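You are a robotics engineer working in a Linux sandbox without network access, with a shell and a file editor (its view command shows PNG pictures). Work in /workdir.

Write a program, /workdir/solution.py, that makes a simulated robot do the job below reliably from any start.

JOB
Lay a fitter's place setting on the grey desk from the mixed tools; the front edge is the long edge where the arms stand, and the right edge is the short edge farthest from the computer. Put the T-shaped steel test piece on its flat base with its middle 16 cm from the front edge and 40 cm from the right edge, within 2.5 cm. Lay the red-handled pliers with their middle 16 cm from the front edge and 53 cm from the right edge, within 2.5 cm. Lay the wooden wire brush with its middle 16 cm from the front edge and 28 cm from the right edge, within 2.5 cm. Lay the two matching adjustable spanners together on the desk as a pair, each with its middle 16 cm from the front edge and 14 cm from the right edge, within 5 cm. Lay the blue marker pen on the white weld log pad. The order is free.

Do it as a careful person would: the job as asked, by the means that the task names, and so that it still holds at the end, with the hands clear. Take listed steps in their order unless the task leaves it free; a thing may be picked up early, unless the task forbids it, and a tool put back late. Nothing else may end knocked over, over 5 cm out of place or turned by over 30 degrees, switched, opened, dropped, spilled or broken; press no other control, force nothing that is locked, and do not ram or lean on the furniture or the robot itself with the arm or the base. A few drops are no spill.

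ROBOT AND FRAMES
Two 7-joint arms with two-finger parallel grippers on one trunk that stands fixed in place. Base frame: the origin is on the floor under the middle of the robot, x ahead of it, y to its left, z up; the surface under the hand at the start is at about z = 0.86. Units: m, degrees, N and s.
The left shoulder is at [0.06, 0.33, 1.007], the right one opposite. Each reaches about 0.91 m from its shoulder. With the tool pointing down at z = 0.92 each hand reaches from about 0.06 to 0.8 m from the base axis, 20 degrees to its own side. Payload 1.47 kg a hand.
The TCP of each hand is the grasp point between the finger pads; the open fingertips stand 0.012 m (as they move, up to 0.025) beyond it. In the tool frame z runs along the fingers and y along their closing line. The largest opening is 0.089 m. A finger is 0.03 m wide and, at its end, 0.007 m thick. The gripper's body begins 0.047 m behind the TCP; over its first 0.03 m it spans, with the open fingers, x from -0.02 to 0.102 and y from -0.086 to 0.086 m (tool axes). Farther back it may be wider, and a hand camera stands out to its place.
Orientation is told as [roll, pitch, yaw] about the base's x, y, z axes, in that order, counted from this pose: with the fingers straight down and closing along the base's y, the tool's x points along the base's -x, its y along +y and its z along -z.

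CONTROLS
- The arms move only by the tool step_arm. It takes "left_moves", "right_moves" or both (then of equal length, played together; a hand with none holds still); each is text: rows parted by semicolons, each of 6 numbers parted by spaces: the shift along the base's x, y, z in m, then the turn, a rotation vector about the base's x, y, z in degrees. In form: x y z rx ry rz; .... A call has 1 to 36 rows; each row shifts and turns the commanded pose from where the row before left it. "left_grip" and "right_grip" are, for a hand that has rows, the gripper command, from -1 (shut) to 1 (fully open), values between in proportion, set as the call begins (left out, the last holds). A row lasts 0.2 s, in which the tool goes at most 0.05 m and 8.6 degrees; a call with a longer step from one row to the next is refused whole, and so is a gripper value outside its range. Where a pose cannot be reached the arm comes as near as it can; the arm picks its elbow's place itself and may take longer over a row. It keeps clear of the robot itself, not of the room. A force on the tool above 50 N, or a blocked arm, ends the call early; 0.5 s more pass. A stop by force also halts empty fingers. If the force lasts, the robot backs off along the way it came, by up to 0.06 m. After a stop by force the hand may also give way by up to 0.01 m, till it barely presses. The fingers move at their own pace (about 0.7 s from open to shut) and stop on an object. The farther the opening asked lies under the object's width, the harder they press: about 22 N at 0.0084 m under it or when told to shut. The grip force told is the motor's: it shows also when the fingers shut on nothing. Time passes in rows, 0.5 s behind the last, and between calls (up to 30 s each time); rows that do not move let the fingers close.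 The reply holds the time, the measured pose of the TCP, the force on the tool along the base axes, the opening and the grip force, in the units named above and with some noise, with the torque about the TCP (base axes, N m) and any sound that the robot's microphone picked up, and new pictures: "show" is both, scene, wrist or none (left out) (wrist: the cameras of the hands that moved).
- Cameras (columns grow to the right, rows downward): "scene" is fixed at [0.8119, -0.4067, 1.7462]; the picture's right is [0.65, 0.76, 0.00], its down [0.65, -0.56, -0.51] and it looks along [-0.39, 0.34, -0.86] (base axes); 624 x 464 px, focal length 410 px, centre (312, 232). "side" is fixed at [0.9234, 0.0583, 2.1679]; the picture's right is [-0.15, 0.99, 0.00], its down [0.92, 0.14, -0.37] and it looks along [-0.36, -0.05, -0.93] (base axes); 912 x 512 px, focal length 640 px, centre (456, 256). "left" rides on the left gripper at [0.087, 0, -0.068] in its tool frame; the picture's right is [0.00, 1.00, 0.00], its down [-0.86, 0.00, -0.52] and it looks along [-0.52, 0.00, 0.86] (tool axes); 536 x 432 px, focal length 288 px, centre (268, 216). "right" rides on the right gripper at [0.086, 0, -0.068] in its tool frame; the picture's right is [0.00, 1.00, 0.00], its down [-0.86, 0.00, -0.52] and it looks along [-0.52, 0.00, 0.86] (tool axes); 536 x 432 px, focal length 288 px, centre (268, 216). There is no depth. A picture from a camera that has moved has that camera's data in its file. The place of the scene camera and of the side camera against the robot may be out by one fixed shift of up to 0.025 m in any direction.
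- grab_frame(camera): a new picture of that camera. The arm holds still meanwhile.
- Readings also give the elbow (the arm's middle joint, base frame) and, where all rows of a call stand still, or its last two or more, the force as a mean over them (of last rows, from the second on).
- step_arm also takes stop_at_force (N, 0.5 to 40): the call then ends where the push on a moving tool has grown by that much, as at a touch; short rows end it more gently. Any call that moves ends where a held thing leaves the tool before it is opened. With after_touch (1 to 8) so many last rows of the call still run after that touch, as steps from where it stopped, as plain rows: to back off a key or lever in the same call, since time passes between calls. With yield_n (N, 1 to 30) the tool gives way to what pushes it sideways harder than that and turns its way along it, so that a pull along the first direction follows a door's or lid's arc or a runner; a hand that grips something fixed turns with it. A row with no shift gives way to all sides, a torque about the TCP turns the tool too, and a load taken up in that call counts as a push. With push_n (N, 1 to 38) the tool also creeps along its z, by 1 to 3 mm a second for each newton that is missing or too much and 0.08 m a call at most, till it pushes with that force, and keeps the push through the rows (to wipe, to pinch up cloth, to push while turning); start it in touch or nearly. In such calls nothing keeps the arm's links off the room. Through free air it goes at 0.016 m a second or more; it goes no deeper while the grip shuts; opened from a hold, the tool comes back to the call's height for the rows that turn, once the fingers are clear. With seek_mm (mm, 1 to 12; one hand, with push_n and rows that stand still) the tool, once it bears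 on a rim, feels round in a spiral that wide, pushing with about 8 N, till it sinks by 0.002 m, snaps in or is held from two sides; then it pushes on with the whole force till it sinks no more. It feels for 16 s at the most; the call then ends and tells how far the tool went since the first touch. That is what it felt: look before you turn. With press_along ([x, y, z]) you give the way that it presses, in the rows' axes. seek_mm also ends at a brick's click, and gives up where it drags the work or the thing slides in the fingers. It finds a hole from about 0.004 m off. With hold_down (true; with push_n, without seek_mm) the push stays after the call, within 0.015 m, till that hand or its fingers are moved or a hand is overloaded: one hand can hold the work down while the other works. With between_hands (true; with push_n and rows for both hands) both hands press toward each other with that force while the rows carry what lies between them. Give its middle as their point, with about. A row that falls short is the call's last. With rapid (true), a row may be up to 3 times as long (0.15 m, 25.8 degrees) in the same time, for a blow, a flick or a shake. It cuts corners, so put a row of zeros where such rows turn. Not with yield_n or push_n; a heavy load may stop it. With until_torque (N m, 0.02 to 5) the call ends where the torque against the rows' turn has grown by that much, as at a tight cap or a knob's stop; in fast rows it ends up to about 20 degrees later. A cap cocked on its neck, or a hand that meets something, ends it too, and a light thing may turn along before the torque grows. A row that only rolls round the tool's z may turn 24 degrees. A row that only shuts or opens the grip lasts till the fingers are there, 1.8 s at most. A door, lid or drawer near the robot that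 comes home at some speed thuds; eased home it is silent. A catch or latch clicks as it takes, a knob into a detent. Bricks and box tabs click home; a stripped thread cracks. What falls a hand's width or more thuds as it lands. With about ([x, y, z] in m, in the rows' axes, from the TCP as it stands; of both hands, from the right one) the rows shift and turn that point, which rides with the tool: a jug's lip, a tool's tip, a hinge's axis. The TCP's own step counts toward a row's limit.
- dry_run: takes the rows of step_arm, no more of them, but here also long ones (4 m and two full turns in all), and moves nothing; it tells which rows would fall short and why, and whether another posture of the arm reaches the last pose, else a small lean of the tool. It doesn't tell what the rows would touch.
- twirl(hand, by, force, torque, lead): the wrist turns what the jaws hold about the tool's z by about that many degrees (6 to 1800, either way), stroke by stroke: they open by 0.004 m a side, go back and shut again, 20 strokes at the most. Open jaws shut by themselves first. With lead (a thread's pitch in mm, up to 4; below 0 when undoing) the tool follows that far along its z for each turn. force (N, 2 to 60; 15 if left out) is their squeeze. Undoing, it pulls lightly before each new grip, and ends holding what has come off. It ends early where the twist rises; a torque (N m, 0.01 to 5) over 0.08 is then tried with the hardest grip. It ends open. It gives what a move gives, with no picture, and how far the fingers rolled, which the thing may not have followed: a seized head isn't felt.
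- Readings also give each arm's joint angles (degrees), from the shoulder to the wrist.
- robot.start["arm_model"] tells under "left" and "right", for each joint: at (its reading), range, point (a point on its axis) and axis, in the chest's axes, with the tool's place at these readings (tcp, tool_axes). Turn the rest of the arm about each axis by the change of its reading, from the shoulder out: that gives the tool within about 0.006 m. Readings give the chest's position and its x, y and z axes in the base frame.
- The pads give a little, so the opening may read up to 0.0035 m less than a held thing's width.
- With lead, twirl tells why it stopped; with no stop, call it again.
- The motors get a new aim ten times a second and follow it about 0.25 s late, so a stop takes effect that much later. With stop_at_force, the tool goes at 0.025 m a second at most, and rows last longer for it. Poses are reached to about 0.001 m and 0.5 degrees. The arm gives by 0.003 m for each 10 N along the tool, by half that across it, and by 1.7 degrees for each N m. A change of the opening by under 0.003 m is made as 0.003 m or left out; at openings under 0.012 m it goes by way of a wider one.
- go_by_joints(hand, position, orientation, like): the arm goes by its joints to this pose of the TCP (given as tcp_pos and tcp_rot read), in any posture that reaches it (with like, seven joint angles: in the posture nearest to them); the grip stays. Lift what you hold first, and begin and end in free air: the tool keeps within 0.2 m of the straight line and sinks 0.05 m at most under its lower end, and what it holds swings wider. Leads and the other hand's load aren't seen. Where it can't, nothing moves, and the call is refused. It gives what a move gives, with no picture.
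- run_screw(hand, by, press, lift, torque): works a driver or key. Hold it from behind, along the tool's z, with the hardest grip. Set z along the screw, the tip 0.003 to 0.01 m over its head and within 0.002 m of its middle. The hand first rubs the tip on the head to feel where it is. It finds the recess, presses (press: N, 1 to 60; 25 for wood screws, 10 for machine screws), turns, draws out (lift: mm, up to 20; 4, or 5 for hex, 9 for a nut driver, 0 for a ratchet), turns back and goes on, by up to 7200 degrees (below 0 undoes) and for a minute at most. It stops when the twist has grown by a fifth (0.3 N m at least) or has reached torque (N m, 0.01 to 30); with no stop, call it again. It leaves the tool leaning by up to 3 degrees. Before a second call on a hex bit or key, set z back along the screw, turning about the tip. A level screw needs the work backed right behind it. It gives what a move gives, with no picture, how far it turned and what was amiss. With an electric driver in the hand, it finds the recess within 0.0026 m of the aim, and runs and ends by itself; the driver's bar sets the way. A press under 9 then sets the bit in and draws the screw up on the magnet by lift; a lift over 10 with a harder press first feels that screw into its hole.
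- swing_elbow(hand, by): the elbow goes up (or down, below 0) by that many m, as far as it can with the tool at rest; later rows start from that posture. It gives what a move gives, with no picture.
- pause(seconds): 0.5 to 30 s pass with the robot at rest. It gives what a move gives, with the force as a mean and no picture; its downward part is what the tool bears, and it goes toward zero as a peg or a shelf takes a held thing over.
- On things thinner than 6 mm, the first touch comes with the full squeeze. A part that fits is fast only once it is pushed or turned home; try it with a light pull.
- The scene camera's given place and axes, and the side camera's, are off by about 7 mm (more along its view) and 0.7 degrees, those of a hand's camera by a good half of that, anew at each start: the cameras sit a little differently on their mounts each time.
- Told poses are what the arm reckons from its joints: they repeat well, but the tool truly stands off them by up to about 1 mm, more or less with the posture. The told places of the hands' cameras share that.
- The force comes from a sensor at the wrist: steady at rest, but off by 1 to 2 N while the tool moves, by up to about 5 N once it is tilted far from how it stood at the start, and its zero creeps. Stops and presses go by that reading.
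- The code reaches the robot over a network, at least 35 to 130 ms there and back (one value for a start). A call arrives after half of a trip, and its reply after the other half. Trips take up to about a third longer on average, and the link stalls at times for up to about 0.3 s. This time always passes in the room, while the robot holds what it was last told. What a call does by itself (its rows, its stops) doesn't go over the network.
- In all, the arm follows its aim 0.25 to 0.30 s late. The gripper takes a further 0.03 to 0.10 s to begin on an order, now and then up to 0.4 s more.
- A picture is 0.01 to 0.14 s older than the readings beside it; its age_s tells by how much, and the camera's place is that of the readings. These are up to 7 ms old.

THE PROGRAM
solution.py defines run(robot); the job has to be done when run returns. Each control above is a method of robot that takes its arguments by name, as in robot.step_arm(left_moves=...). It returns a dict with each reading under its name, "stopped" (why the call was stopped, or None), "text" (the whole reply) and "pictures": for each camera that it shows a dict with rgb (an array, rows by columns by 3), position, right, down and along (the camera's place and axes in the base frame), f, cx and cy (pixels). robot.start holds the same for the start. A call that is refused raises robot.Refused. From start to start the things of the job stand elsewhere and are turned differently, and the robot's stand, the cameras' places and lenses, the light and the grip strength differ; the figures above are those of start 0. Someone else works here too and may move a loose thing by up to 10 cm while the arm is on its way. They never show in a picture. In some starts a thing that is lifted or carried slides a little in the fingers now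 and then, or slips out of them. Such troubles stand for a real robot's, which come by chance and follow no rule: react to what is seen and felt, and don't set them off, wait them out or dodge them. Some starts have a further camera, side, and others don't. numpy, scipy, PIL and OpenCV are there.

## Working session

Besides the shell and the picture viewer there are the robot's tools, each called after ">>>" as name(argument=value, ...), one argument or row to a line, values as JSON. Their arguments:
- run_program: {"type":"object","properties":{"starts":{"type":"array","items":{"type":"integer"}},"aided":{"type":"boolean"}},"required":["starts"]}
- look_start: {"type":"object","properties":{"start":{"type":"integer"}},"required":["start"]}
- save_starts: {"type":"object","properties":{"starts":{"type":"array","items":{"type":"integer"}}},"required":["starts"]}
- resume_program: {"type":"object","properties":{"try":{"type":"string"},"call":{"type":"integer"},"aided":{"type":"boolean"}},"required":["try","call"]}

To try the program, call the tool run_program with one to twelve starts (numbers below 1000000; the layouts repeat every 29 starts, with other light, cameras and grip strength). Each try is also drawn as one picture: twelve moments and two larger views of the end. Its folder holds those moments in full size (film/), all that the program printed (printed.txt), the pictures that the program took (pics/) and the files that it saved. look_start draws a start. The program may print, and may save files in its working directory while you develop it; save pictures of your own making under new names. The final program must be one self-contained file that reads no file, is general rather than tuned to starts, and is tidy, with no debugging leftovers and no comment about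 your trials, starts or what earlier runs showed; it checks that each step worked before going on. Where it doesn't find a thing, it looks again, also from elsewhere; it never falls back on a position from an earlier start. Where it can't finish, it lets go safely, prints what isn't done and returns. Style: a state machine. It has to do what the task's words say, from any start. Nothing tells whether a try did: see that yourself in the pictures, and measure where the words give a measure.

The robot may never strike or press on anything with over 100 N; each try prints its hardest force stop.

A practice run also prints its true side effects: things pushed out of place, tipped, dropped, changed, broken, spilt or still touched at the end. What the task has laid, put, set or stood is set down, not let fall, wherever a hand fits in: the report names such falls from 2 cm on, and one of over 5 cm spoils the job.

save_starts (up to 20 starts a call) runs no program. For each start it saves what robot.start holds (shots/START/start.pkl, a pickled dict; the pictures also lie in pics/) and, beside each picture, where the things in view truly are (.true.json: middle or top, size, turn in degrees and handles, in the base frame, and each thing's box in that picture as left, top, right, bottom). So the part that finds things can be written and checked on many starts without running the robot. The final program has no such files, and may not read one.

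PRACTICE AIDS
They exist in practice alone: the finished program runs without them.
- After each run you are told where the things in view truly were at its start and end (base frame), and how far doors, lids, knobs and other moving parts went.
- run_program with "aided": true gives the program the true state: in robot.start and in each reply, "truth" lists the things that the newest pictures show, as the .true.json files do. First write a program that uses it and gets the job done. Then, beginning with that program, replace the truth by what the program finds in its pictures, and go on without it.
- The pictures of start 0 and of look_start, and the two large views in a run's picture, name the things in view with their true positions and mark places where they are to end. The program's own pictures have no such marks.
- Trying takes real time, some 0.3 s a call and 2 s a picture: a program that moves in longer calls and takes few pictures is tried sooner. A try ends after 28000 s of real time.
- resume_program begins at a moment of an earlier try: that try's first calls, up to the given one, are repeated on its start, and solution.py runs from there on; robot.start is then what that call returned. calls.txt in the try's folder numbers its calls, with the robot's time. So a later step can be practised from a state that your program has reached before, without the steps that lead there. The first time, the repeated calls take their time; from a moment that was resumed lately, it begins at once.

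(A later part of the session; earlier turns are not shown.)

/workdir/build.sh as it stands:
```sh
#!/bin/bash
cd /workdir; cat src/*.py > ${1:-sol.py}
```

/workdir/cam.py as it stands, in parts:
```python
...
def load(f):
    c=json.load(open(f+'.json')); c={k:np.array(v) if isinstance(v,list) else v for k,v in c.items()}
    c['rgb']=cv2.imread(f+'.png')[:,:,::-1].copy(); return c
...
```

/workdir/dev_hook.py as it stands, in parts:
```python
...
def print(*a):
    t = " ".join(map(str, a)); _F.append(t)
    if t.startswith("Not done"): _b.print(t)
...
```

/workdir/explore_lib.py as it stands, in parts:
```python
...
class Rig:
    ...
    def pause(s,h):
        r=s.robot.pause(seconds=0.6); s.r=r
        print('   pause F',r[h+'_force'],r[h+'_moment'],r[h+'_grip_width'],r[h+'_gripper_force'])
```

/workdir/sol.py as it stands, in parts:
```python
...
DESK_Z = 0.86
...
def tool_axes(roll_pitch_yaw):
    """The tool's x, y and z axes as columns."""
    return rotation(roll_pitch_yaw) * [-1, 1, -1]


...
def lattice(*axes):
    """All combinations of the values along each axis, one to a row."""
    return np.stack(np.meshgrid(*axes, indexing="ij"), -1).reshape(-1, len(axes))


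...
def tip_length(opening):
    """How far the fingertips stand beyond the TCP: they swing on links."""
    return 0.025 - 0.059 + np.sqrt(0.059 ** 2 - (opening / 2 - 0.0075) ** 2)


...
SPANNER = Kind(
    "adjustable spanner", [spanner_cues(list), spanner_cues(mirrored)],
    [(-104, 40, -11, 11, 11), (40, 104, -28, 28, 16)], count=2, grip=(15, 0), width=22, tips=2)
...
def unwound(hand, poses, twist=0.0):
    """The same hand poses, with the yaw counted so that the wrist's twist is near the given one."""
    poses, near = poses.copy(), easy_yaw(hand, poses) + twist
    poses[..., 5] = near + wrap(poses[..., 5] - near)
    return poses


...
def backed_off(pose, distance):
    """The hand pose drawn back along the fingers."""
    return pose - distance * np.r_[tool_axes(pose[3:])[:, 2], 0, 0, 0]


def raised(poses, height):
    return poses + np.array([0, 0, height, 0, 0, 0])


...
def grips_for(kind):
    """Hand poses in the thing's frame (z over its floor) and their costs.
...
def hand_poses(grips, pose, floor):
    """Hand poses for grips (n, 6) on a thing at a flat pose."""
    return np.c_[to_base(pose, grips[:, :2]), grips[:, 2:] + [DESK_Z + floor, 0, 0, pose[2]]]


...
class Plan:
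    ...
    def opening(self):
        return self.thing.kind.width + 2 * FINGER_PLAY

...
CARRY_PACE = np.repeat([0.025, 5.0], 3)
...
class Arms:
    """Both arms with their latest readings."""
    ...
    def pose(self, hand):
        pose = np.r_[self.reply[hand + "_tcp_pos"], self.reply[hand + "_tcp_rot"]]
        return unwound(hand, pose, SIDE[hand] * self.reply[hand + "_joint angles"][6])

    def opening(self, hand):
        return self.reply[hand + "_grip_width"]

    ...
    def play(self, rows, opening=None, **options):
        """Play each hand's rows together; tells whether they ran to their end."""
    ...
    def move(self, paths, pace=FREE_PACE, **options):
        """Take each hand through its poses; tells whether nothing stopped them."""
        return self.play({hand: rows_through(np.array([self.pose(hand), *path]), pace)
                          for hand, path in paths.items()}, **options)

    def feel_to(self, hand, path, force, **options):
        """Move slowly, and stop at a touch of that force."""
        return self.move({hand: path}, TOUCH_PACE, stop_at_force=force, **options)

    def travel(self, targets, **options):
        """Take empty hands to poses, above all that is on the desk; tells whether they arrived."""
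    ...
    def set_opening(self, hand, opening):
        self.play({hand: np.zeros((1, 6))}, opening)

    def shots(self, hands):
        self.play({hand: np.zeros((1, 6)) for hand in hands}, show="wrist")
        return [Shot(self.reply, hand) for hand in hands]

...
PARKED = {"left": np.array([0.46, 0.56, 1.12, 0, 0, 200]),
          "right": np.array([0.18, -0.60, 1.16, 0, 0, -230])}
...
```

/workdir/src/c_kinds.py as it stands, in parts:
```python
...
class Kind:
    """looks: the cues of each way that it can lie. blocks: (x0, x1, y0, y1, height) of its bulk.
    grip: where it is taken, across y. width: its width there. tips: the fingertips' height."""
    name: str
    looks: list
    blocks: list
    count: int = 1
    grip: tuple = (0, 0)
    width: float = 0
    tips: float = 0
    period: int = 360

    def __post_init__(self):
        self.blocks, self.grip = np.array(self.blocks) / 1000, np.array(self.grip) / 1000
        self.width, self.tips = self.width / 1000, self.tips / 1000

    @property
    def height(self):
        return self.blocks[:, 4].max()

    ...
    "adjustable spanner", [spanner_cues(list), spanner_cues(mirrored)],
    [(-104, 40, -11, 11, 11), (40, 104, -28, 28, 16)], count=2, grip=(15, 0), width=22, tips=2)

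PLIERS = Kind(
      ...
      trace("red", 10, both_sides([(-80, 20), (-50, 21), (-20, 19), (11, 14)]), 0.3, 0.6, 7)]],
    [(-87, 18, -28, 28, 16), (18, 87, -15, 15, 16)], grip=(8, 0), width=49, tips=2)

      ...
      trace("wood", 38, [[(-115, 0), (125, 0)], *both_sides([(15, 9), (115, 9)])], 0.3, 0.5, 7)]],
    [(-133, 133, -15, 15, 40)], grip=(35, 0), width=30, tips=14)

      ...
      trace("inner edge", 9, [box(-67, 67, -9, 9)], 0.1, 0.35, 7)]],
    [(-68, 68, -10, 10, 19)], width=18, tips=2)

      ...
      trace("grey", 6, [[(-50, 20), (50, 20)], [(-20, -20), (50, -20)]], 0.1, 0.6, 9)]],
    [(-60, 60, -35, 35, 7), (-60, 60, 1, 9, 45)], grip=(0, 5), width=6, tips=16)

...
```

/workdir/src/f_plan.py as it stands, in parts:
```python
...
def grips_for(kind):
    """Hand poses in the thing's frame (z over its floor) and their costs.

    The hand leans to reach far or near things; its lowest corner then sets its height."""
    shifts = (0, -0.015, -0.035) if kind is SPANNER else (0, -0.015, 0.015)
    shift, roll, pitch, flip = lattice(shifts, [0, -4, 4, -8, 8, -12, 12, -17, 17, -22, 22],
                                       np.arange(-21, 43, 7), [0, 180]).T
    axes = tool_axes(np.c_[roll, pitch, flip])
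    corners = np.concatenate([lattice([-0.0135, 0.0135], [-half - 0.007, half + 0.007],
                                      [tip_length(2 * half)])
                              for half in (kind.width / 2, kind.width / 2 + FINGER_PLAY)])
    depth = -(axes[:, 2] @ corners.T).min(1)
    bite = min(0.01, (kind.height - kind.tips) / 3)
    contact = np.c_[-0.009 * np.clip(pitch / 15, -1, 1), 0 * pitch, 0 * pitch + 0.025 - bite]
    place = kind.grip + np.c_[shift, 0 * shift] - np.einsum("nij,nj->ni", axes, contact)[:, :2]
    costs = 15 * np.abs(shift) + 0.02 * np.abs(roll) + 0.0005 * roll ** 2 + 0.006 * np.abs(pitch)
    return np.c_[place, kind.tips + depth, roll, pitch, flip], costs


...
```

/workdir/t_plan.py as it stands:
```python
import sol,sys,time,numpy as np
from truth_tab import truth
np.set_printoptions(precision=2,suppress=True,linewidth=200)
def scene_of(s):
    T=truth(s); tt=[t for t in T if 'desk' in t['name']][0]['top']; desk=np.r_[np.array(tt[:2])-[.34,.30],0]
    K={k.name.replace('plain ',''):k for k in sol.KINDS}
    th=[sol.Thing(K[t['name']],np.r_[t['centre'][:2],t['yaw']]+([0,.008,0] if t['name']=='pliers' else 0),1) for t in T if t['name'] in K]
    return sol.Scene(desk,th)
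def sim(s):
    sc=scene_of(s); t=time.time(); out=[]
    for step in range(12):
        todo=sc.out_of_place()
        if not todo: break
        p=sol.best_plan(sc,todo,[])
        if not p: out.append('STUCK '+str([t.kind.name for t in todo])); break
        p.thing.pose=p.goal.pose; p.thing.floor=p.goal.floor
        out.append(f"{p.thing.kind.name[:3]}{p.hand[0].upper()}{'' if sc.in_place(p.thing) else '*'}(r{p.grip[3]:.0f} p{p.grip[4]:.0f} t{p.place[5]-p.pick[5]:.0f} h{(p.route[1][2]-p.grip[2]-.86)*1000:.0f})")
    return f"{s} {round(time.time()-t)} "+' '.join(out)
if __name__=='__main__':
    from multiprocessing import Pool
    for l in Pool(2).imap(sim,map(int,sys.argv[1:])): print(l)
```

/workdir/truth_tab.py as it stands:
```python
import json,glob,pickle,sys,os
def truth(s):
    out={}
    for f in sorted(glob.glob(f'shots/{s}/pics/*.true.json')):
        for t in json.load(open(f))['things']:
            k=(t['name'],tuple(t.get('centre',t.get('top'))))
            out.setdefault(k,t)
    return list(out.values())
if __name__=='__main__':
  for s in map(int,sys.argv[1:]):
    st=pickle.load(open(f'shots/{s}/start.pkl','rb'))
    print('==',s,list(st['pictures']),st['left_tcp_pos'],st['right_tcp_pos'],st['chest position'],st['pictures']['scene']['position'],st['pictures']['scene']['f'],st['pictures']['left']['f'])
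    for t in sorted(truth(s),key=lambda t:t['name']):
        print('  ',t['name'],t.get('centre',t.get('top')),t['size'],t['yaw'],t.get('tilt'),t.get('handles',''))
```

View /workdir/v/a.png

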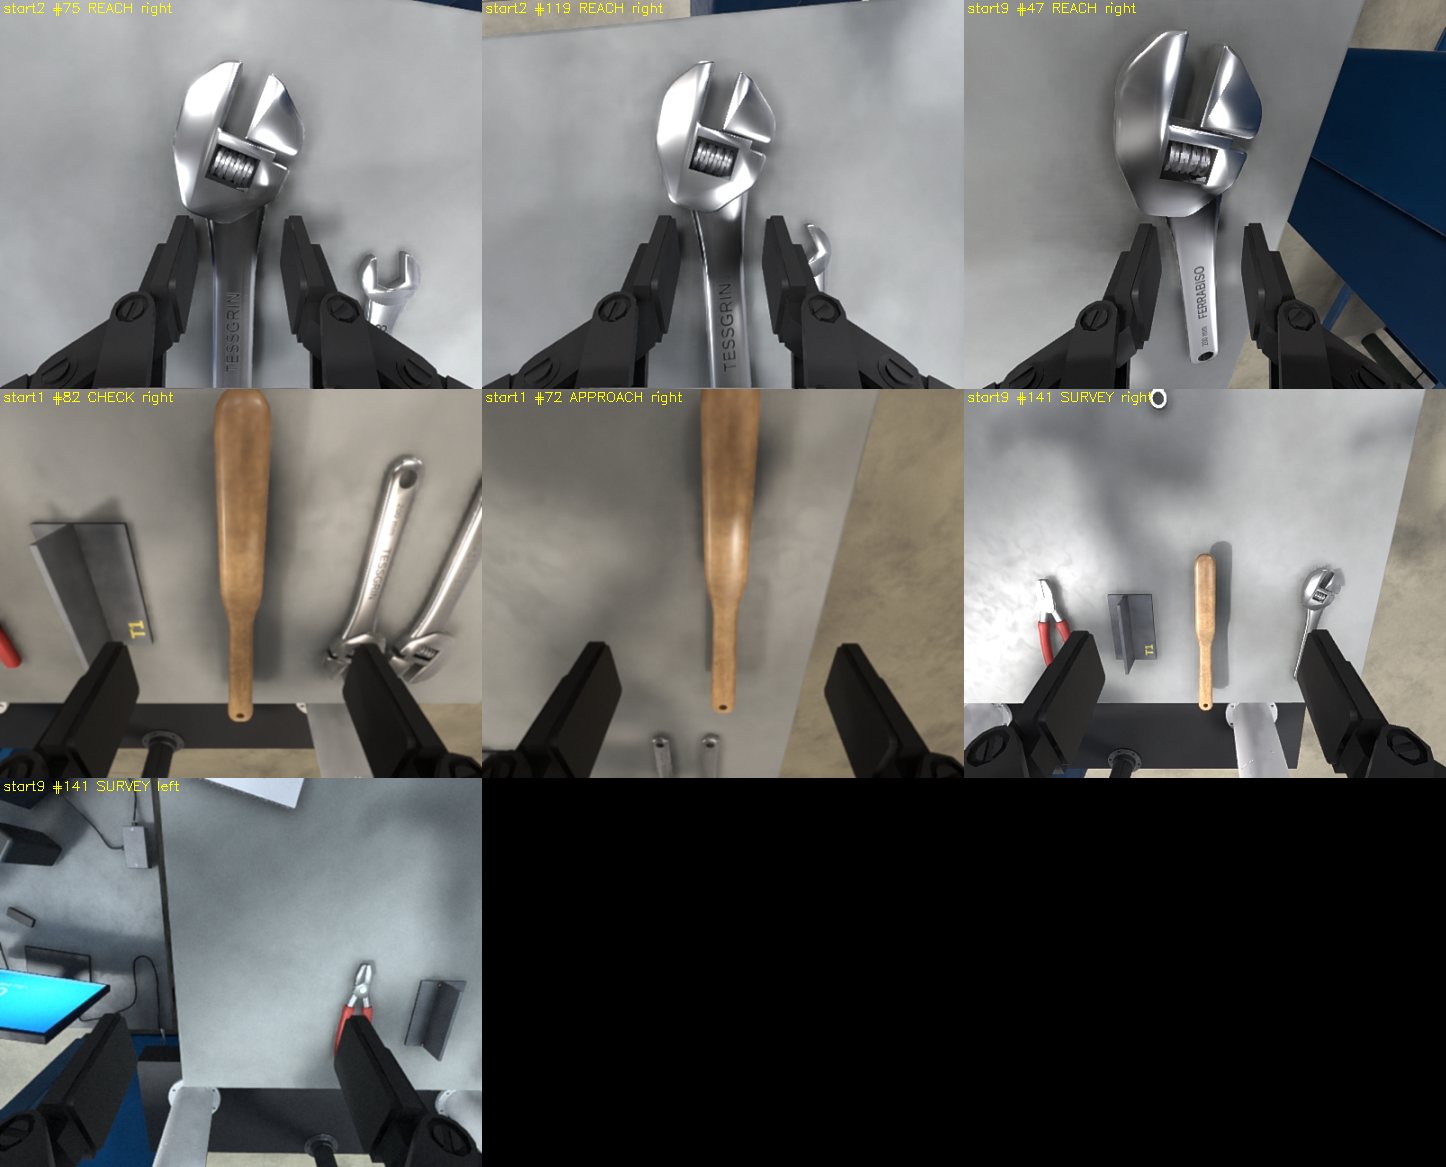

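```bash
cd /workdir && cat > exp1.py <<'E'

def run(robot):
    np.set_printoptions(precision=4,suppress=True,linewidth=200)
    A=Arms(robot); A.front_edge=0.2; h='right'; out=[]
    def P(*a): out.append(' '.join(map(str,a))); open('log.txt','w').write('\n'.join(out))
    A.travel({'left':PARKED['left']})
    A.travel({h:np.array([.45,-.25,.98,0,0,-180])},opening=0.022)
    for roll,pitch in [(0,0),(0,7),(0,14),(0,21),(0,28),(0,35),(0,42),(0,-21),(8,0),(17,0),(-17,0),(17,21)]:
        w=.022
        c=lattice([-0.0135,0.0135],[-w/2-.007,w/2+.007],[tip_length(w)])
        depth=-(tool_axes([roll,pitch,0])[2]@c.T).min()
        p=np.array([.45,-.25,DESK_Z+depth,roll,pitch,-180])
        A.move({h:[raised(p,.012)]})
        A.move({h:[raised(p,-.008)]},np.repeat([.0012,2],3),stop_at_force=3)
        r=robot.pause(seconds=.6); A.reply=r
        P('touch',roll,pitch,'dz mm',round((A.pose(h)[2]-p[2])*1000,1),r[h+'_force'],A.opening(h))
        A.move({h:[raised(p,.012)]})
    def truth():
        A.play({h:np.zeros((1,6))},show='wrist')
        T=[t for t in A.reply['truth'] if t['name']=='adjustable spanner']
        return min(T,key=lambda t:np.hypot(*(np.array(t['centre'][:2])-A.pose(h)[:2])))
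    A.travel({h:np.array([.61,-.22,.98,0,0,-180])},opening=0.04)
    home=np.array([.55,-.215,0.])
    def trial(gx,roll,pitch,tips):
        t=truth(); pose=np.r_[t['centre'][:2],t['yaw']]
        SPANNER.grip=np.array([gx/1000,0]); SPANNER.tips=tips/1000
        G,_=grips_for(SPANNER); flip=180 if abs(pose[2])<90 else 0
        g=G[(G[:,3]==roll)&(G[:,4]==pitch)&(G[:,5]==flip)][0]
        pick=unwound(h,hand_poses(g[None],pose,0))[0]
        A.move({h:[backed_off(pick,.035)]},opening=.04)
        A.feel_to(h,[pick],4); z0=A.pose(h)[2]
        A.set_opening(h,0); w0=A.opening(h); z1=A.pose(h)[2]; f1=A.reply[h+'_force'][2]
        s=f'x{gx} r{roll} p{pitch} tips{tips} flip{flip}: z {1000*(z0-pick[2]):.1f}/{1000*(z1-pick[2]):.1f} F{f1} w{w0*1000:.1f}'
        if w0>.005:
            home[2]=0 if flip==180 else 180
            place=unwound(h,hand_poses(g[None],home,0))[0]
            ok=A.move({h:[raised(pick,.028),raised(place,.028)+[0,.0,0,0,0,20],raised(place,.028)]},CARRY_PACE)
            s+=f' | w{A.opening(h)*1000:.1f} Fz{A.reply[h+"_force"][2]} {"" if ok else "LOST"}'
            if ok:
                t=truth(); s+=f' tilt{t["tilt"]} z{t["centre"][2]} ft{t["foot_top_z"]}'
                A.feel_to(h,[raised(place,-.002)],8)
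        else: s+=' EMPTY'
        A.set_opening(h,.04); A.move({h:[raised(A.pose(h),.05)]})
        P(s)
    for tips in (2,0.3):
      for gx in (25,15,5,-5):
        for pitch in (0,21,35):
            trial(gx,0,pitch,tips)
    for roll in (8,12,17,-12,-17):
        for gx in (15,0): trial(gx,roll,0,0.3)
E
./build.sh; cat sol.py exp1.py > solution.py
```

```text
(no output)
```

>>> run_program(
  starts=[0],
  aided=true,
)

```text
start 0: the program ran to its end; ended at 513 s after 323 calls; force stops 0; side effects: none; picture: runs/009_start0/film.png
truly, at the start (base frame, m): steel test piece middle [0.319, 0.077, 0.882], turned 90.0 degrees; grey desk top top [0.54, -0.15, 0.86], turned 0.0 degrees; pliers middle [0.373, 0.174, 0.868], turned 0.0 degrees; wire brush middle [0.676, -0.296, 0.88], turned 0.0 degrees; adjustable spanner middle [0.61, -0.22, 0.868], turned 0.0 degrees; adjustable spanner middle [0.61, -0.01, 0.868], turned 0.0 degrees; marker pen middle [0.455, 0.316, 0.869], turned 162.0 degrees; weld log pad middle [0.59, 0.165, 0.866], turned -7.0 degrees; spanner middle [0.64, -0.115, 0.864], turned 0.0 degrees
truly, at the end (base frame, m): steel test piece middle [0.319, 0.077, 0.882], turned 90.0 degrees; grey desk top top [0.54, -0.15, 0.86], turned 0.0 degrees; pliers middle [0.373, 0.174, 0.868], turned 0.0 degrees; wire brush middle [0.633, -0.335, 0.88], turned 3.0 degrees; adjustable spanner middle [0.563, -0.205, 0.868], turned 11.0 degrees; adjustable spanner middle [0.61, -0.01, 0.868], turned 0.0 degrees; marker pen middle [0.455, 0.316, 0.869], turned 162.0 degrees; weld log pad middle [0.59, 0.165, 0.866], turned -7.0 degrees; spanner middle [0.64, -0.115, 0.864], turned 0.0 degrees; desk drawer middle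 [0.703, -0.038, 0.739], slid to 0.0 (shut 0.0, open 0.085); hex key middle [0.78, 0.11, 0.862], turned 0.0 degrees
truly, parts that move: desk drawer slides from 0 (shut) to 85 (open) mm: 0 at the start, 0 to 0 on the way, 0 at the end
```

```bash
cd /workdir && cat runs/009_start0/log.txt
```

```text
touch 0 0 dz mm -0.1 [0.0, 0.2, 0.7] 0.0215
touch 0 7 dz mm -0.1 [0.0, 0.1, 0.2] 0.0215
touch 0 14 dz mm 0.2 [-0.2, 0.3, 0.6] 0.0215
touch 0 21 dz mm 0.2 [0.3, -0.3, 0.4] 0.0215
touch 0 28 dz mm 0.5 [0.1, 0.2, 0.6] 0.0215
touch 0 35 dz mm 0.6 [-0.2, 0.5, 0.6] 0.0215
touch 0 42 dz mm 0.8 [0.1, 0.1, 0.8] 0.0215
touch 0 -21 dz mm 0.3 [-0.2, 0.0, 0.5] 0.0215
touch 8 0 dz mm -0.7 [0.0, 0.0, 0.6] 0.0215
touch 17 0 dz mm -0.8 [0.0, -0.3, 0.8] 0.0215
touch -17 0 dz mm -0.8 [-0.6, 0.0, 0.3] 0.0215
touch 17 21 dz mm -0.2 [0.1, 0.1, 0.5] 0.0215
x25 r0 p0 tips2 flip180: z -0.3/0.1 F0.5 w28.5 | w28.1 Fz-2.4  tilt5 z0.891 ft[0.873, 0.909]
x25 r0 p21 tips2 flip180: z 3.0/4.4 F3.6 w23.8 | w0.0 Fz0.5 LOST
x25 r0 p35 tips2 flip180: z -0.0/0.8 F1.5 w25.7 | w0.0 Fz0.3 LOST
x15 r0 p0 tips2 flip180: z 0.0/0.1 F0.1 w26.1 | w24.6 Fz-2.6  tilt5 z0.894 ft[0.878, 0.911]
x15 r0 p21 tips2 flip180: z -0.6/-0.2 F1.1 w24.6 | w0.0 Fz-0.1 LOST
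x15 r0 p35 tips2 flip180: z 0.5/0.8 F0.6 w23.0 | w23.0 Fz-2.5  tilt0 z0.894 ft[0.886, 0.902]
x5 r0 p0 tips2 flip180: z -0.7/-0.7 F0.1 w23.0 | w23.0 Fz-2.4  tilt1 z0.897 ft[0.888, 0.905]
x5 r0 p21 tips2 flip180: z 0.9/1.3 F0.9 w20.7 | w20.7 Fz-2.5  tilt0 z0.893 ft[0.885, 0.902]
x5 r0 p35 tips2 flip180: z -0.2/-0.6 F0.4 w20.7 | w20.7 Fz-2.5  tilt0 z0.897 ft[0.889, 0.905]
x-5 r0 p0 tips2 flip180: z -0.9/-0.2 F0.8 w21.1 | w21.1 Fz-2.5  tilt1 z0.896 ft[0.887, 0.905]
x-5 r0 p21 tips2 flip180: z 0.5/0.5 F0.3 w20.7 | w20.7 Fz-2.6  tilt0 z0.895 ft[0.887, 0.903]
x-5 r0 p35 tips2 flip180: z 0.3/0.3 F0.4 w20.7 | w20.7 Fz-2.4  tilt0 z0.895 ft[0.886, 0.904]
x25 r0 p0 tips0.3 flip180: z 11.4/12.3 F1.7 w0.0 EMPTY
x25 r0 p21 tips0.3 flip180: z 3.9/5.7 F2.7 w23.8 | w0.0 Fz0.0 LOST
x25 r0 p35 tips0.3 flip180: z 0.3/1.7 F3.7 w26.1 | w26.1 Fz-2.4  tilt2 z0.892 ft[0.883, 0.902]
x15 r0 p0 tips0.3 flip180: z -1.0/0.5 F1.0 w26.1 | w26.1 Fz-2.8  tilt1 z0.894 ft[0.886, 0.903]
x15 r0 p21 tips0.3 flip180: z -0.6/0.4 F0.7 w25.7 | w0.0 Fz0.2 LOST
x15 r0 p35 tips0.3 flip180: z 0.1/0.2 F0.8 w24.2 | w24.2 Fz-2.5  tilt0 z0.895 ft[0.887, 0.903]
x5 r0 p0 tips0.3 flip180: z -0.3/0.0 F0.8 w23.8 | w23.8 Fz-2.6  tilt1 z0.895 ft[0.887, 0.904]
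x5 r0 p21 tips0.3 flip180: z 0.7/0.9 F0.6 w22.2 | w21.5 Fz-2.4  tilt2 z0.893 ft[0.884, 0.902]
x5 r0 p35 tips0.3 flip180: z -0.2/0.3 F1.8 w21.1 | w21.1 Fz-2.0  tilt0 z0.896 ft[0.887, 0.904]
x-5 r0 p0 tips0.3 flip180: z -0.3/0.1 F1.2 w21.1 | w21.1 Fz-2.2  tilt1 z0.895 ft[0.887, 0.904]
x-5 r0 p21 tips0.3 flip180: z -0.1/0.2 F0.7 w20.7 | w0.0 Fz0.5 LOST
x-5 r0 p35 tips0.3 flip180: z -0.3/0.5 F4.0 w20.7 | w20.7 Fz-2.1  tilt0 z0.895 ft[0.886, 0.903]
x15 r8 p0 tips0.3 flip180: z -0.5/-0.4 F0.7 w26.1 | w26.1 Fz-2.5  tilt0 z0.896 ft[0.888, 0.904]
x0 r8 p0 tips0.3 flip180: z 0.2/0.0 F0.4 w22.2 | w22.2 Fz-2.3  tilt0 z0.896 ft[0.888, 0.904]
x15 r12 p0 tips0.3 flip180: z -0.5/-0.5 F0.4 w26.5 | w0.0 Fz0.2 LOST
x0 r12 p0 tips0.3 flip180: z -0.2/-0.1 F0.4 w21.8 | w0.0 Fz0.6 LOST
x15 r17 p0 tips0.3 flip180: z 0.3/1.8 F3.7 w0.0 EMPTY
x0 r17 p0 tips0.3 flip180: z -0.8/1.8 F2.9 w0.0 EMPTY
x15 r-12 p0 tips0.3 flip180: z -0.3/-0.6 F0.8 w26.5 | w0.0 Fz0.3 LOST
x0 r-12 p0 tips0.3 flip180: z -0.3/1.6 F3.4 w20.3 | w0.0 Fz0.2 LOST
x15 r-17 p0 tips0.3 flip180: z 0.8/1.4 F2.4 w0.0 EMPTY
x0 r-17 p0 tips0.3 flip180: z -0.8/1.7 F4.0 w0.0 EMPTY
```

```bash
cd /workdir && python3 - <<'E'
s=open('exp1.py').read()
a=s.index("    for roll,pitch in [(0,0)"); b=s.index("    def truth():")
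s=s[:a]+s[b:]
s=s.replace('''"" if ok else "LOST"''','''"" if ok else "LOST "+A.reply["stopped"][:18]''')
s=s.replace("def trial(gx,roll,pitch,tips):","def trial(gx,roll,pitch,tips,turn=False):")
s=s.replace("home[2]=0 if flip==180 else 180","home[2]=0 if (flip==180)!=turn else 180")
s=s.replace("            place=unwound(h,hand_poses(g[None],home,0))[0]\n","            place=unwound(h,hand_poses(g[None],home,0),30*turn)[0]\n")
s=s.replace("        P(s)\n","        P(s)\n        if turn: A.move({h:[np.r_[A.pose(h)[:5],-180]]})\n")
a=s.index("    for tips in (2,0.3)")
s=s[:a]+'''    for turn in (0,1):
        for gx in (2,-6,-14):
            for pitch in (-21,0,14,21,28,42):
                trial(gx,0,pitch,1.5)
        for roll,pitch in ((8,0),(-8,0),(8,21),(-8,21),(8,35),(4,21)): trial(-6,roll,pitch,1)
        if not turn: trial(-5,0,0,1.5,True)
'''
open('exp2.py','w').write(s)
E
cat sol.py exp2.py > solution.py
```

```text
(no output)
```

>>> run_program(
  starts=[0],
  aided=true,
)

```text
start 0: the program ran to its end; ended at 729 s after 441 calls; force stops 0; side effects: none; picture: runs/010_start0/film.png
truly, at the start (base frame, m): steel test piece middle [0.319, 0.077, 0.882], turned 90.0 degrees; grey desk top top [0.54, -0.15, 0.86], turned 0.0 degrees; pliers middle [0.373, 0.174, 0.868], turned 0.0 degrees; wire brush middle [0.676, -0.296, 0.88], turned 0.0 degrees; adjustable spanner middle [0.61, -0.22, 0.868], turned 0.0 degrees; adjustable spanner middle [0.61, -0.01, 0.868], turned 0.0 degrees; marker pen middle [0.455, 0.316, 0.869], turned 162.0 degrees; weld log pad middle [0.59, 0.165, 0.866], turned -7.0 degrees; spanner middle [0.64, -0.115, 0.864], turned 0.0 degrees
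truly, at the end (base frame, m): steel test piece middle [0.319, 0.077, 0.882], turned 90.0 degrees; grey desk top top [0.54, -0.15, 0.86], turned 0.0 degrees; pliers middle [0.373, 0.174, 0.868], turned 0.0 degrees; wire brush middle [0.754, -0.264, 0.88], turned -42.0 degrees; adjustable spanner middle [0.549, -0.214, 0.868], turned 179.0 degrees; adjustable spanner middle [0.61, -0.01, 0.868], turned 0.0 degrees; marker pen middle [0.455, 0.316, 0.869], turned 162.0 degrees; weld log pad middle [0.59, 0.165, 0.866], turned -7.0 degrees; spanner middle [0.64, -0.115, 0.864], turned 0.0 degrees; desk drawer middle [0.703, -0.038, 0.739], slid to 0.0 (shut 0.0, open 0.085); hex key middle [0.78, 0.11, 0.862], turned 0.0 degrees
truly, parts that move: desk drawer slides from 0 (shut) to 85 (open) mm: 0 at the start, 0 to 0 on the way, 0 at the end
```

```bash
cd /workdir && sed 's/ft\[.*//; s/tips//' runs/010_start0/log.txt
```

```text
x2 r0 p-21 1.5 flip180: z -0.7/-0.3 F0.7 w20.7 | w20.7 Fz-2.8  tilt4 z0.891 
x2 r0 p0 1.5 flip180: z -1.0/-0.3 F0.4 w22.2 | w22.2 Fz-2.4  tilt0 z0.896 
x2 r0 p14 1.5 flip180: z -0.3/1.8 F3.0 w21.1 | w20.7 Fz-2.8  tilt1 z0.892 
x2 r0 p21 1.5 flip180: z 0.4/-0.4 F0.5 w21.5 | w21.1 Fz-2.0  tilt1 z0.897 
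x2 r0 p28 1.5 flip180: z -0.2/-0.2 F0.4 w20.7 | w20.7 Fz-2.1  tilt1 z0.896 
x2 r0 p42 1.5 flip180: z -0.6/-0.4 F0.5 w20.7 | w20.7 Fz-1.7  tilt3 z0.892 
x-6 r0 p-21 1.5 flip180: z -0.3/0.2 F1.4 w21.1 | w21.1 Fz-2.8  tilt1 z0.895 
x-6 r0 p0 1.5 flip180: z -0.6/-0.3 F1.1 w21.1 | w21.1 Fz-2.3  tilt14 z0.891 
x-6 r0 p14 1.5 flip180: z -0.7/-0.1 F0.8 w21.1 | w21.1 Fz-2.5  tilt2 z0.895 
x-6 r0 p21 1.5 flip180: z 0.6/0.5 F0.2 w20.7 | w20.7 Fz-2.4  tilt1 z0.896 
x-6 r0 p28 1.5 flip180: z 0.8/0.6 F0.0 w21.1 | w21.1 Fz-2.9  tilt0 z0.894 
x-6 r0 p42 1.5 flip180: z -1.1/-0.8 F1.1 w21.1 | w21.1 Fz-2.6  tilt0 z0.896 
x-14 r0 p-21 1.5 flip180: z -0.4/-0.2 F0.8 w21.1 | w21.1 Fz-2.8  tilt1 z0.895 
x-14 r0 p0 1.5 flip180: z -0.6/-0.4 F0.3 w21.1 | w21.1 Fz-1.3  tilt13 z0.89 
x-14 r0 p14 1.5 flip180: z -0.8/-0.7 F0.5 w21.1 | w0.0 Fz-0.1 LOST stopped in row 5 (
x-14 r0 p21 1.5 flip180: z 0.5/0.5 F0.3 w21.1 | w21.1 Fz-2.5  tilt1 z0.895 
x-14 r0 p28 1.5 flip180: z -0.1/-0.3 F0.3 w21.1 | w21.1 Fz-2.5  tilt1 z0.896 
x-14 r0 p42 1.5 flip180: z 0.8/0.8 F0.2 w21.1 | w21.1 Fz-1.0  tilt14 z0.891 
x-6 r8 p0 1 flip180: z 0.2/-0.6 F0.4 w21.5 | w21.5 Fz-1.5  tilt14 z0.891 
x-6 r-8 p0 1 flip180: z -1.2/-1.3 F0.8 w21.5 | w0.0 Fz0.2 LOST stopped in row 4 (
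x-6 r8 p21 1 flip180: z -0.5/-0.3 F0.7 w21.5 | w21.1 Fz-1.8  tilt16 z0.894 
x-6 r-8 p21 1 flip180: z -0.4/-0.2 F0.6 w21.5 | w21.1 Fz-2.1  tilt15 z0.894 
x-6 r8 p35 1 flip180: z 0.3/0.3 F0.8 w21.5 | w21.1 Fz-2.1  tilt15 z0.893 
x-6 r4 p21 1 flip180: z 0.7/0.6 F0.3 w21.1 | w21.1 Fz-2.4  tilt1 z0.895 
x-5 r0 p0 1.5 flip180: z -0.4/-0.4 F0.1 w21.1 | w21.1 Fz-2.2  tilt1 z0.896 
x2 r0 p-21 1.5 flip0: z -0.3/0.0 F0.1 w21.1 | w0.0 Fz0.3 LOST stopped in row 5 (
x2 r0 p0 1.5 flip0: z 0.8/0.7 F0.6 w21.8 | w21.8 Fz-2.6  tilt0 z0.895 
x2 r0 p14 1.5 flip0: z -1.2/-1.1 F0.8 w21.1 | w21.1 Fz-2.6  tilt0 z0.897 
x2 r0 p21 1.5 flip0: z -0.1/0.0 F0.8 w20.7 | w20.7 Fz-2.3  tilt0 z0.896 
x2 r0 p28 1.5 flip0: z 0.1/0.1 F0.4 w20.7 | w20.7 Fz-2.3  tilt0 z0.895 
x2 r0 p42 1.5 flip0: z -0.4/-0.3 F1.0 w20.7 | w20.7 Fz-1.6  tilt1 z0.897 
x-6 r0 p-21 1.5 flip0: z 0.4/0.4 F0.9 w21.1 | w21.1 Fz-2.4  tilt0 z0.895 
x-6 r0 p0 1.5 flip0: z -0.4/-0.2 F0.6 w21.1 | w21.1 Fz-2.4  tilt1 z0.896 
x-6 r0 p14 1.5 flip0: z 0.4/0.5 F0.9 w21.1 | w21.1 Fz-2.2  tilt1 z0.896 
x-6 r0 p21 1.5 flip0: z 0.1/0.1 F0.3 w21.1 | w21.1 Fz-2.3  tilt1 z0.896 
x-6 r0 p28 1.5 flip0: z -0.3/-0.5 F0.3 w21.1 | w21.1 Fz-2.4  tilt0 z0.896 
x-6 r0 p42 1.5 flip0: z 0.1/-0.1 F0.7 w21.1 | w21.1 Fz-0.7  tilt1 z0.896 
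x-14 r0 p-21 1.5 flip0: z -0.6/-0.2 F0.3 w21.1 | w21.1 Fz-2.4  tilt0 z0.896 
x-14 r0 p0 1.5 flip0: z -0.2/0.0 F1.3 w21.1 | w21.1 Fz-1.5  tilt13 z0.889 
x-14 r0 p14 1.5 flip0: z -0.4/-0.4 F1.2 w21.1 | w21.1 Fz-2.2  tilt2 z0.896 
x-14 r0 p21 1.5 flip0: z 0.3/0.0 F0.1 w21.1 | w21.1 Fz-2.6  tilt0 z0.896 
x-14 r0 p28 1.5 flip0: z -0.4/-0.3 F0.3 w21.1 | w21.1 Fz-2.1  tilt0 z0.897 
x-14 r0 p42 1.5 flip0: z -0.5/0.6 F1.1 w21.1 | w21.1 Fz-2.1  tilt14 z0.891 
x-6 r8 p0 1 flip0: z -0.6/-0.4 F0.4 w21.5 | w21.5 Fz-2.7  tilt0 z0.896 
x-6 r-8 p0 1 flip0: z 0.5/0.4 F0.5 w21.5 | w21.1 Fz-1.5  tilt14 z0.89 
x-6 r8 p21 1 flip0: z -0.3/-0.2 F0.9 w21.5 | w21.1 Fz-2.1  tilt3 z0.896 
x-6 r-8 p21 1 flip0: z 0.5/0.9 F1.1 w21.1 | w21.1 Fz-2.2  tilt2 z0.895 
x-6 r8 p35 1 flip0: z -0.5/-0.3 F1.3 w21.5 | w21.1 Fz-2.6  tilt7 z0.896 
x-6 r4 p21 1 flip0: z 0.3/-0.8 F0.5 w21.1 | w21.1 Fz-2.5  tilt1 z0.897 
```

```bash
cd /workdir && python3 - <<'E'
p='src/c_kinds.py'; s=open(p).read()
s=s.replace('''    grip: where it is taken, across y. width: its width there. tips: the fingertips' height."""''','''    grip: where it is taken, across y; shifts: how far along x from there that may be.
    width: its width there. tips: the fingertips' height. roll: the hand's largest lean across it."""''')
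s=s.replace('''    width: float = 0
    tips: float = 0
''','''    shifts: tuple = (0, -15, 15)
    width: float = 0
    tips: float = 0
    roll: float = 0
''')
s=s.replace('''        self.blocks, self.grip = np.array(self.blocks) / 1000, np.array(self.grip) / 1000
        self.width, self.tips = self.width / 1000, self.tips / 1000
''','''        for length in ("blocks", "grip", "shifts", "width", "tips"):
            setattr(self, length, np.array(getattr(self, length)) / 1000)
''')
s=s.replace("count=2, grip=(15, 0), width=22, tips=2)","count=2,\n    grip=(3, 0), shifts=(0, -15), width=22, tips=1.5, roll=4)")
s=s.replace("grip=(8, 0), width=49, tips=2)","grip=(8, 0), width=49, tips=2, roll=4)")
s=s.replace("grip=(35, 0), width=30, tips=14)","grip=(35, 0), width=30, tips=14, roll=16)")
s=s.replace("width=18, tips=2)","width=18, tips=1.5, roll=12)")
s=s.replace("width=6, tips=16)","width=6, tips=16, roll=12)")
open(p,'w').write(s)
p='src/f_plan.py'; s=open(p).read()
old=s[s.index("    shifts = (0, -0.015, -0.035)"):s.index("    axes = tool_axes(np.c_[roll")]
s=s.replace(old,'''    shift, roll, pitch, flip = lattice(kind.shifts, np.arange(-kind.roll, kind.roll + 1, 4),
                                       np.arange(-21, 43, 7), [0, 180]).T
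''')
open(p,'w').write(s)
E
./build.sh; OMP_NUM_THREADS=1 python3 t_plan.py $(seq 0 28) | sed 's/r0 //g; s/p0 //g; s/t-\?0 //g; s/ \?h2[89]//g; s/ \?h3[04]//g; s/()//g' | grep "STUCK\|\*\|h[4-9]" | cut -c1-200
python3 - <<'E'
import pickle,glob,numpy as np
from truth_tab import truth
# nudges seen so far
for d in sorted(glob.glob('runs/00[78]_start*')):
    S=pickle.load(open(d+'/shots.pkl','rb')); last={}
    for s in S:
        for t in s.get('truth',[]):
            if 'centre' not in t or t['name']=='adjustable spanner': continue
            p=np.r_[t['centre'][:2],t['yaw']]; n=t['name']
            if n in last and np.hypot(*(p-last[n][0])[:2])>.02 and (s['state']!='CHECK' or not s.get('thing') or s['thing'][0]!=n):
                print(d[5:],n,last[n][1],'->',s['n'],s['state'],s.get('thing') and s['thing'][0],(p-last[n][0]).round(3))
            last[n]=(p,s['n'])
E
```

```text
9 3 wirR adjR(p21 t11) marL(r-4 t-122) steR(t-90) pliL STUCK ['adjustable spanner']
11 3 adjR(p7) pliL marL(t-78) wirR steL(t-90) adjR*(p14 t-89) adjR(t-90)
17 3 adjR(r4 t-13) pliL steL(t-90) wirR marL(p35 t-90) adjR*(p14 t72) adjR(t90)
21 4 marL(t36) wirR adjR(p14 t19) steR(t-90) pliL adjR*(p21 t43) adjR(t120)
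26 7 pliL marL(t-57) steL(t90) wirR adjR adjL(p28 t29 h58)Traceback (most recent call last):
  File "<stdin>", line 9, in <module>
KeyError: 'yaw'
```

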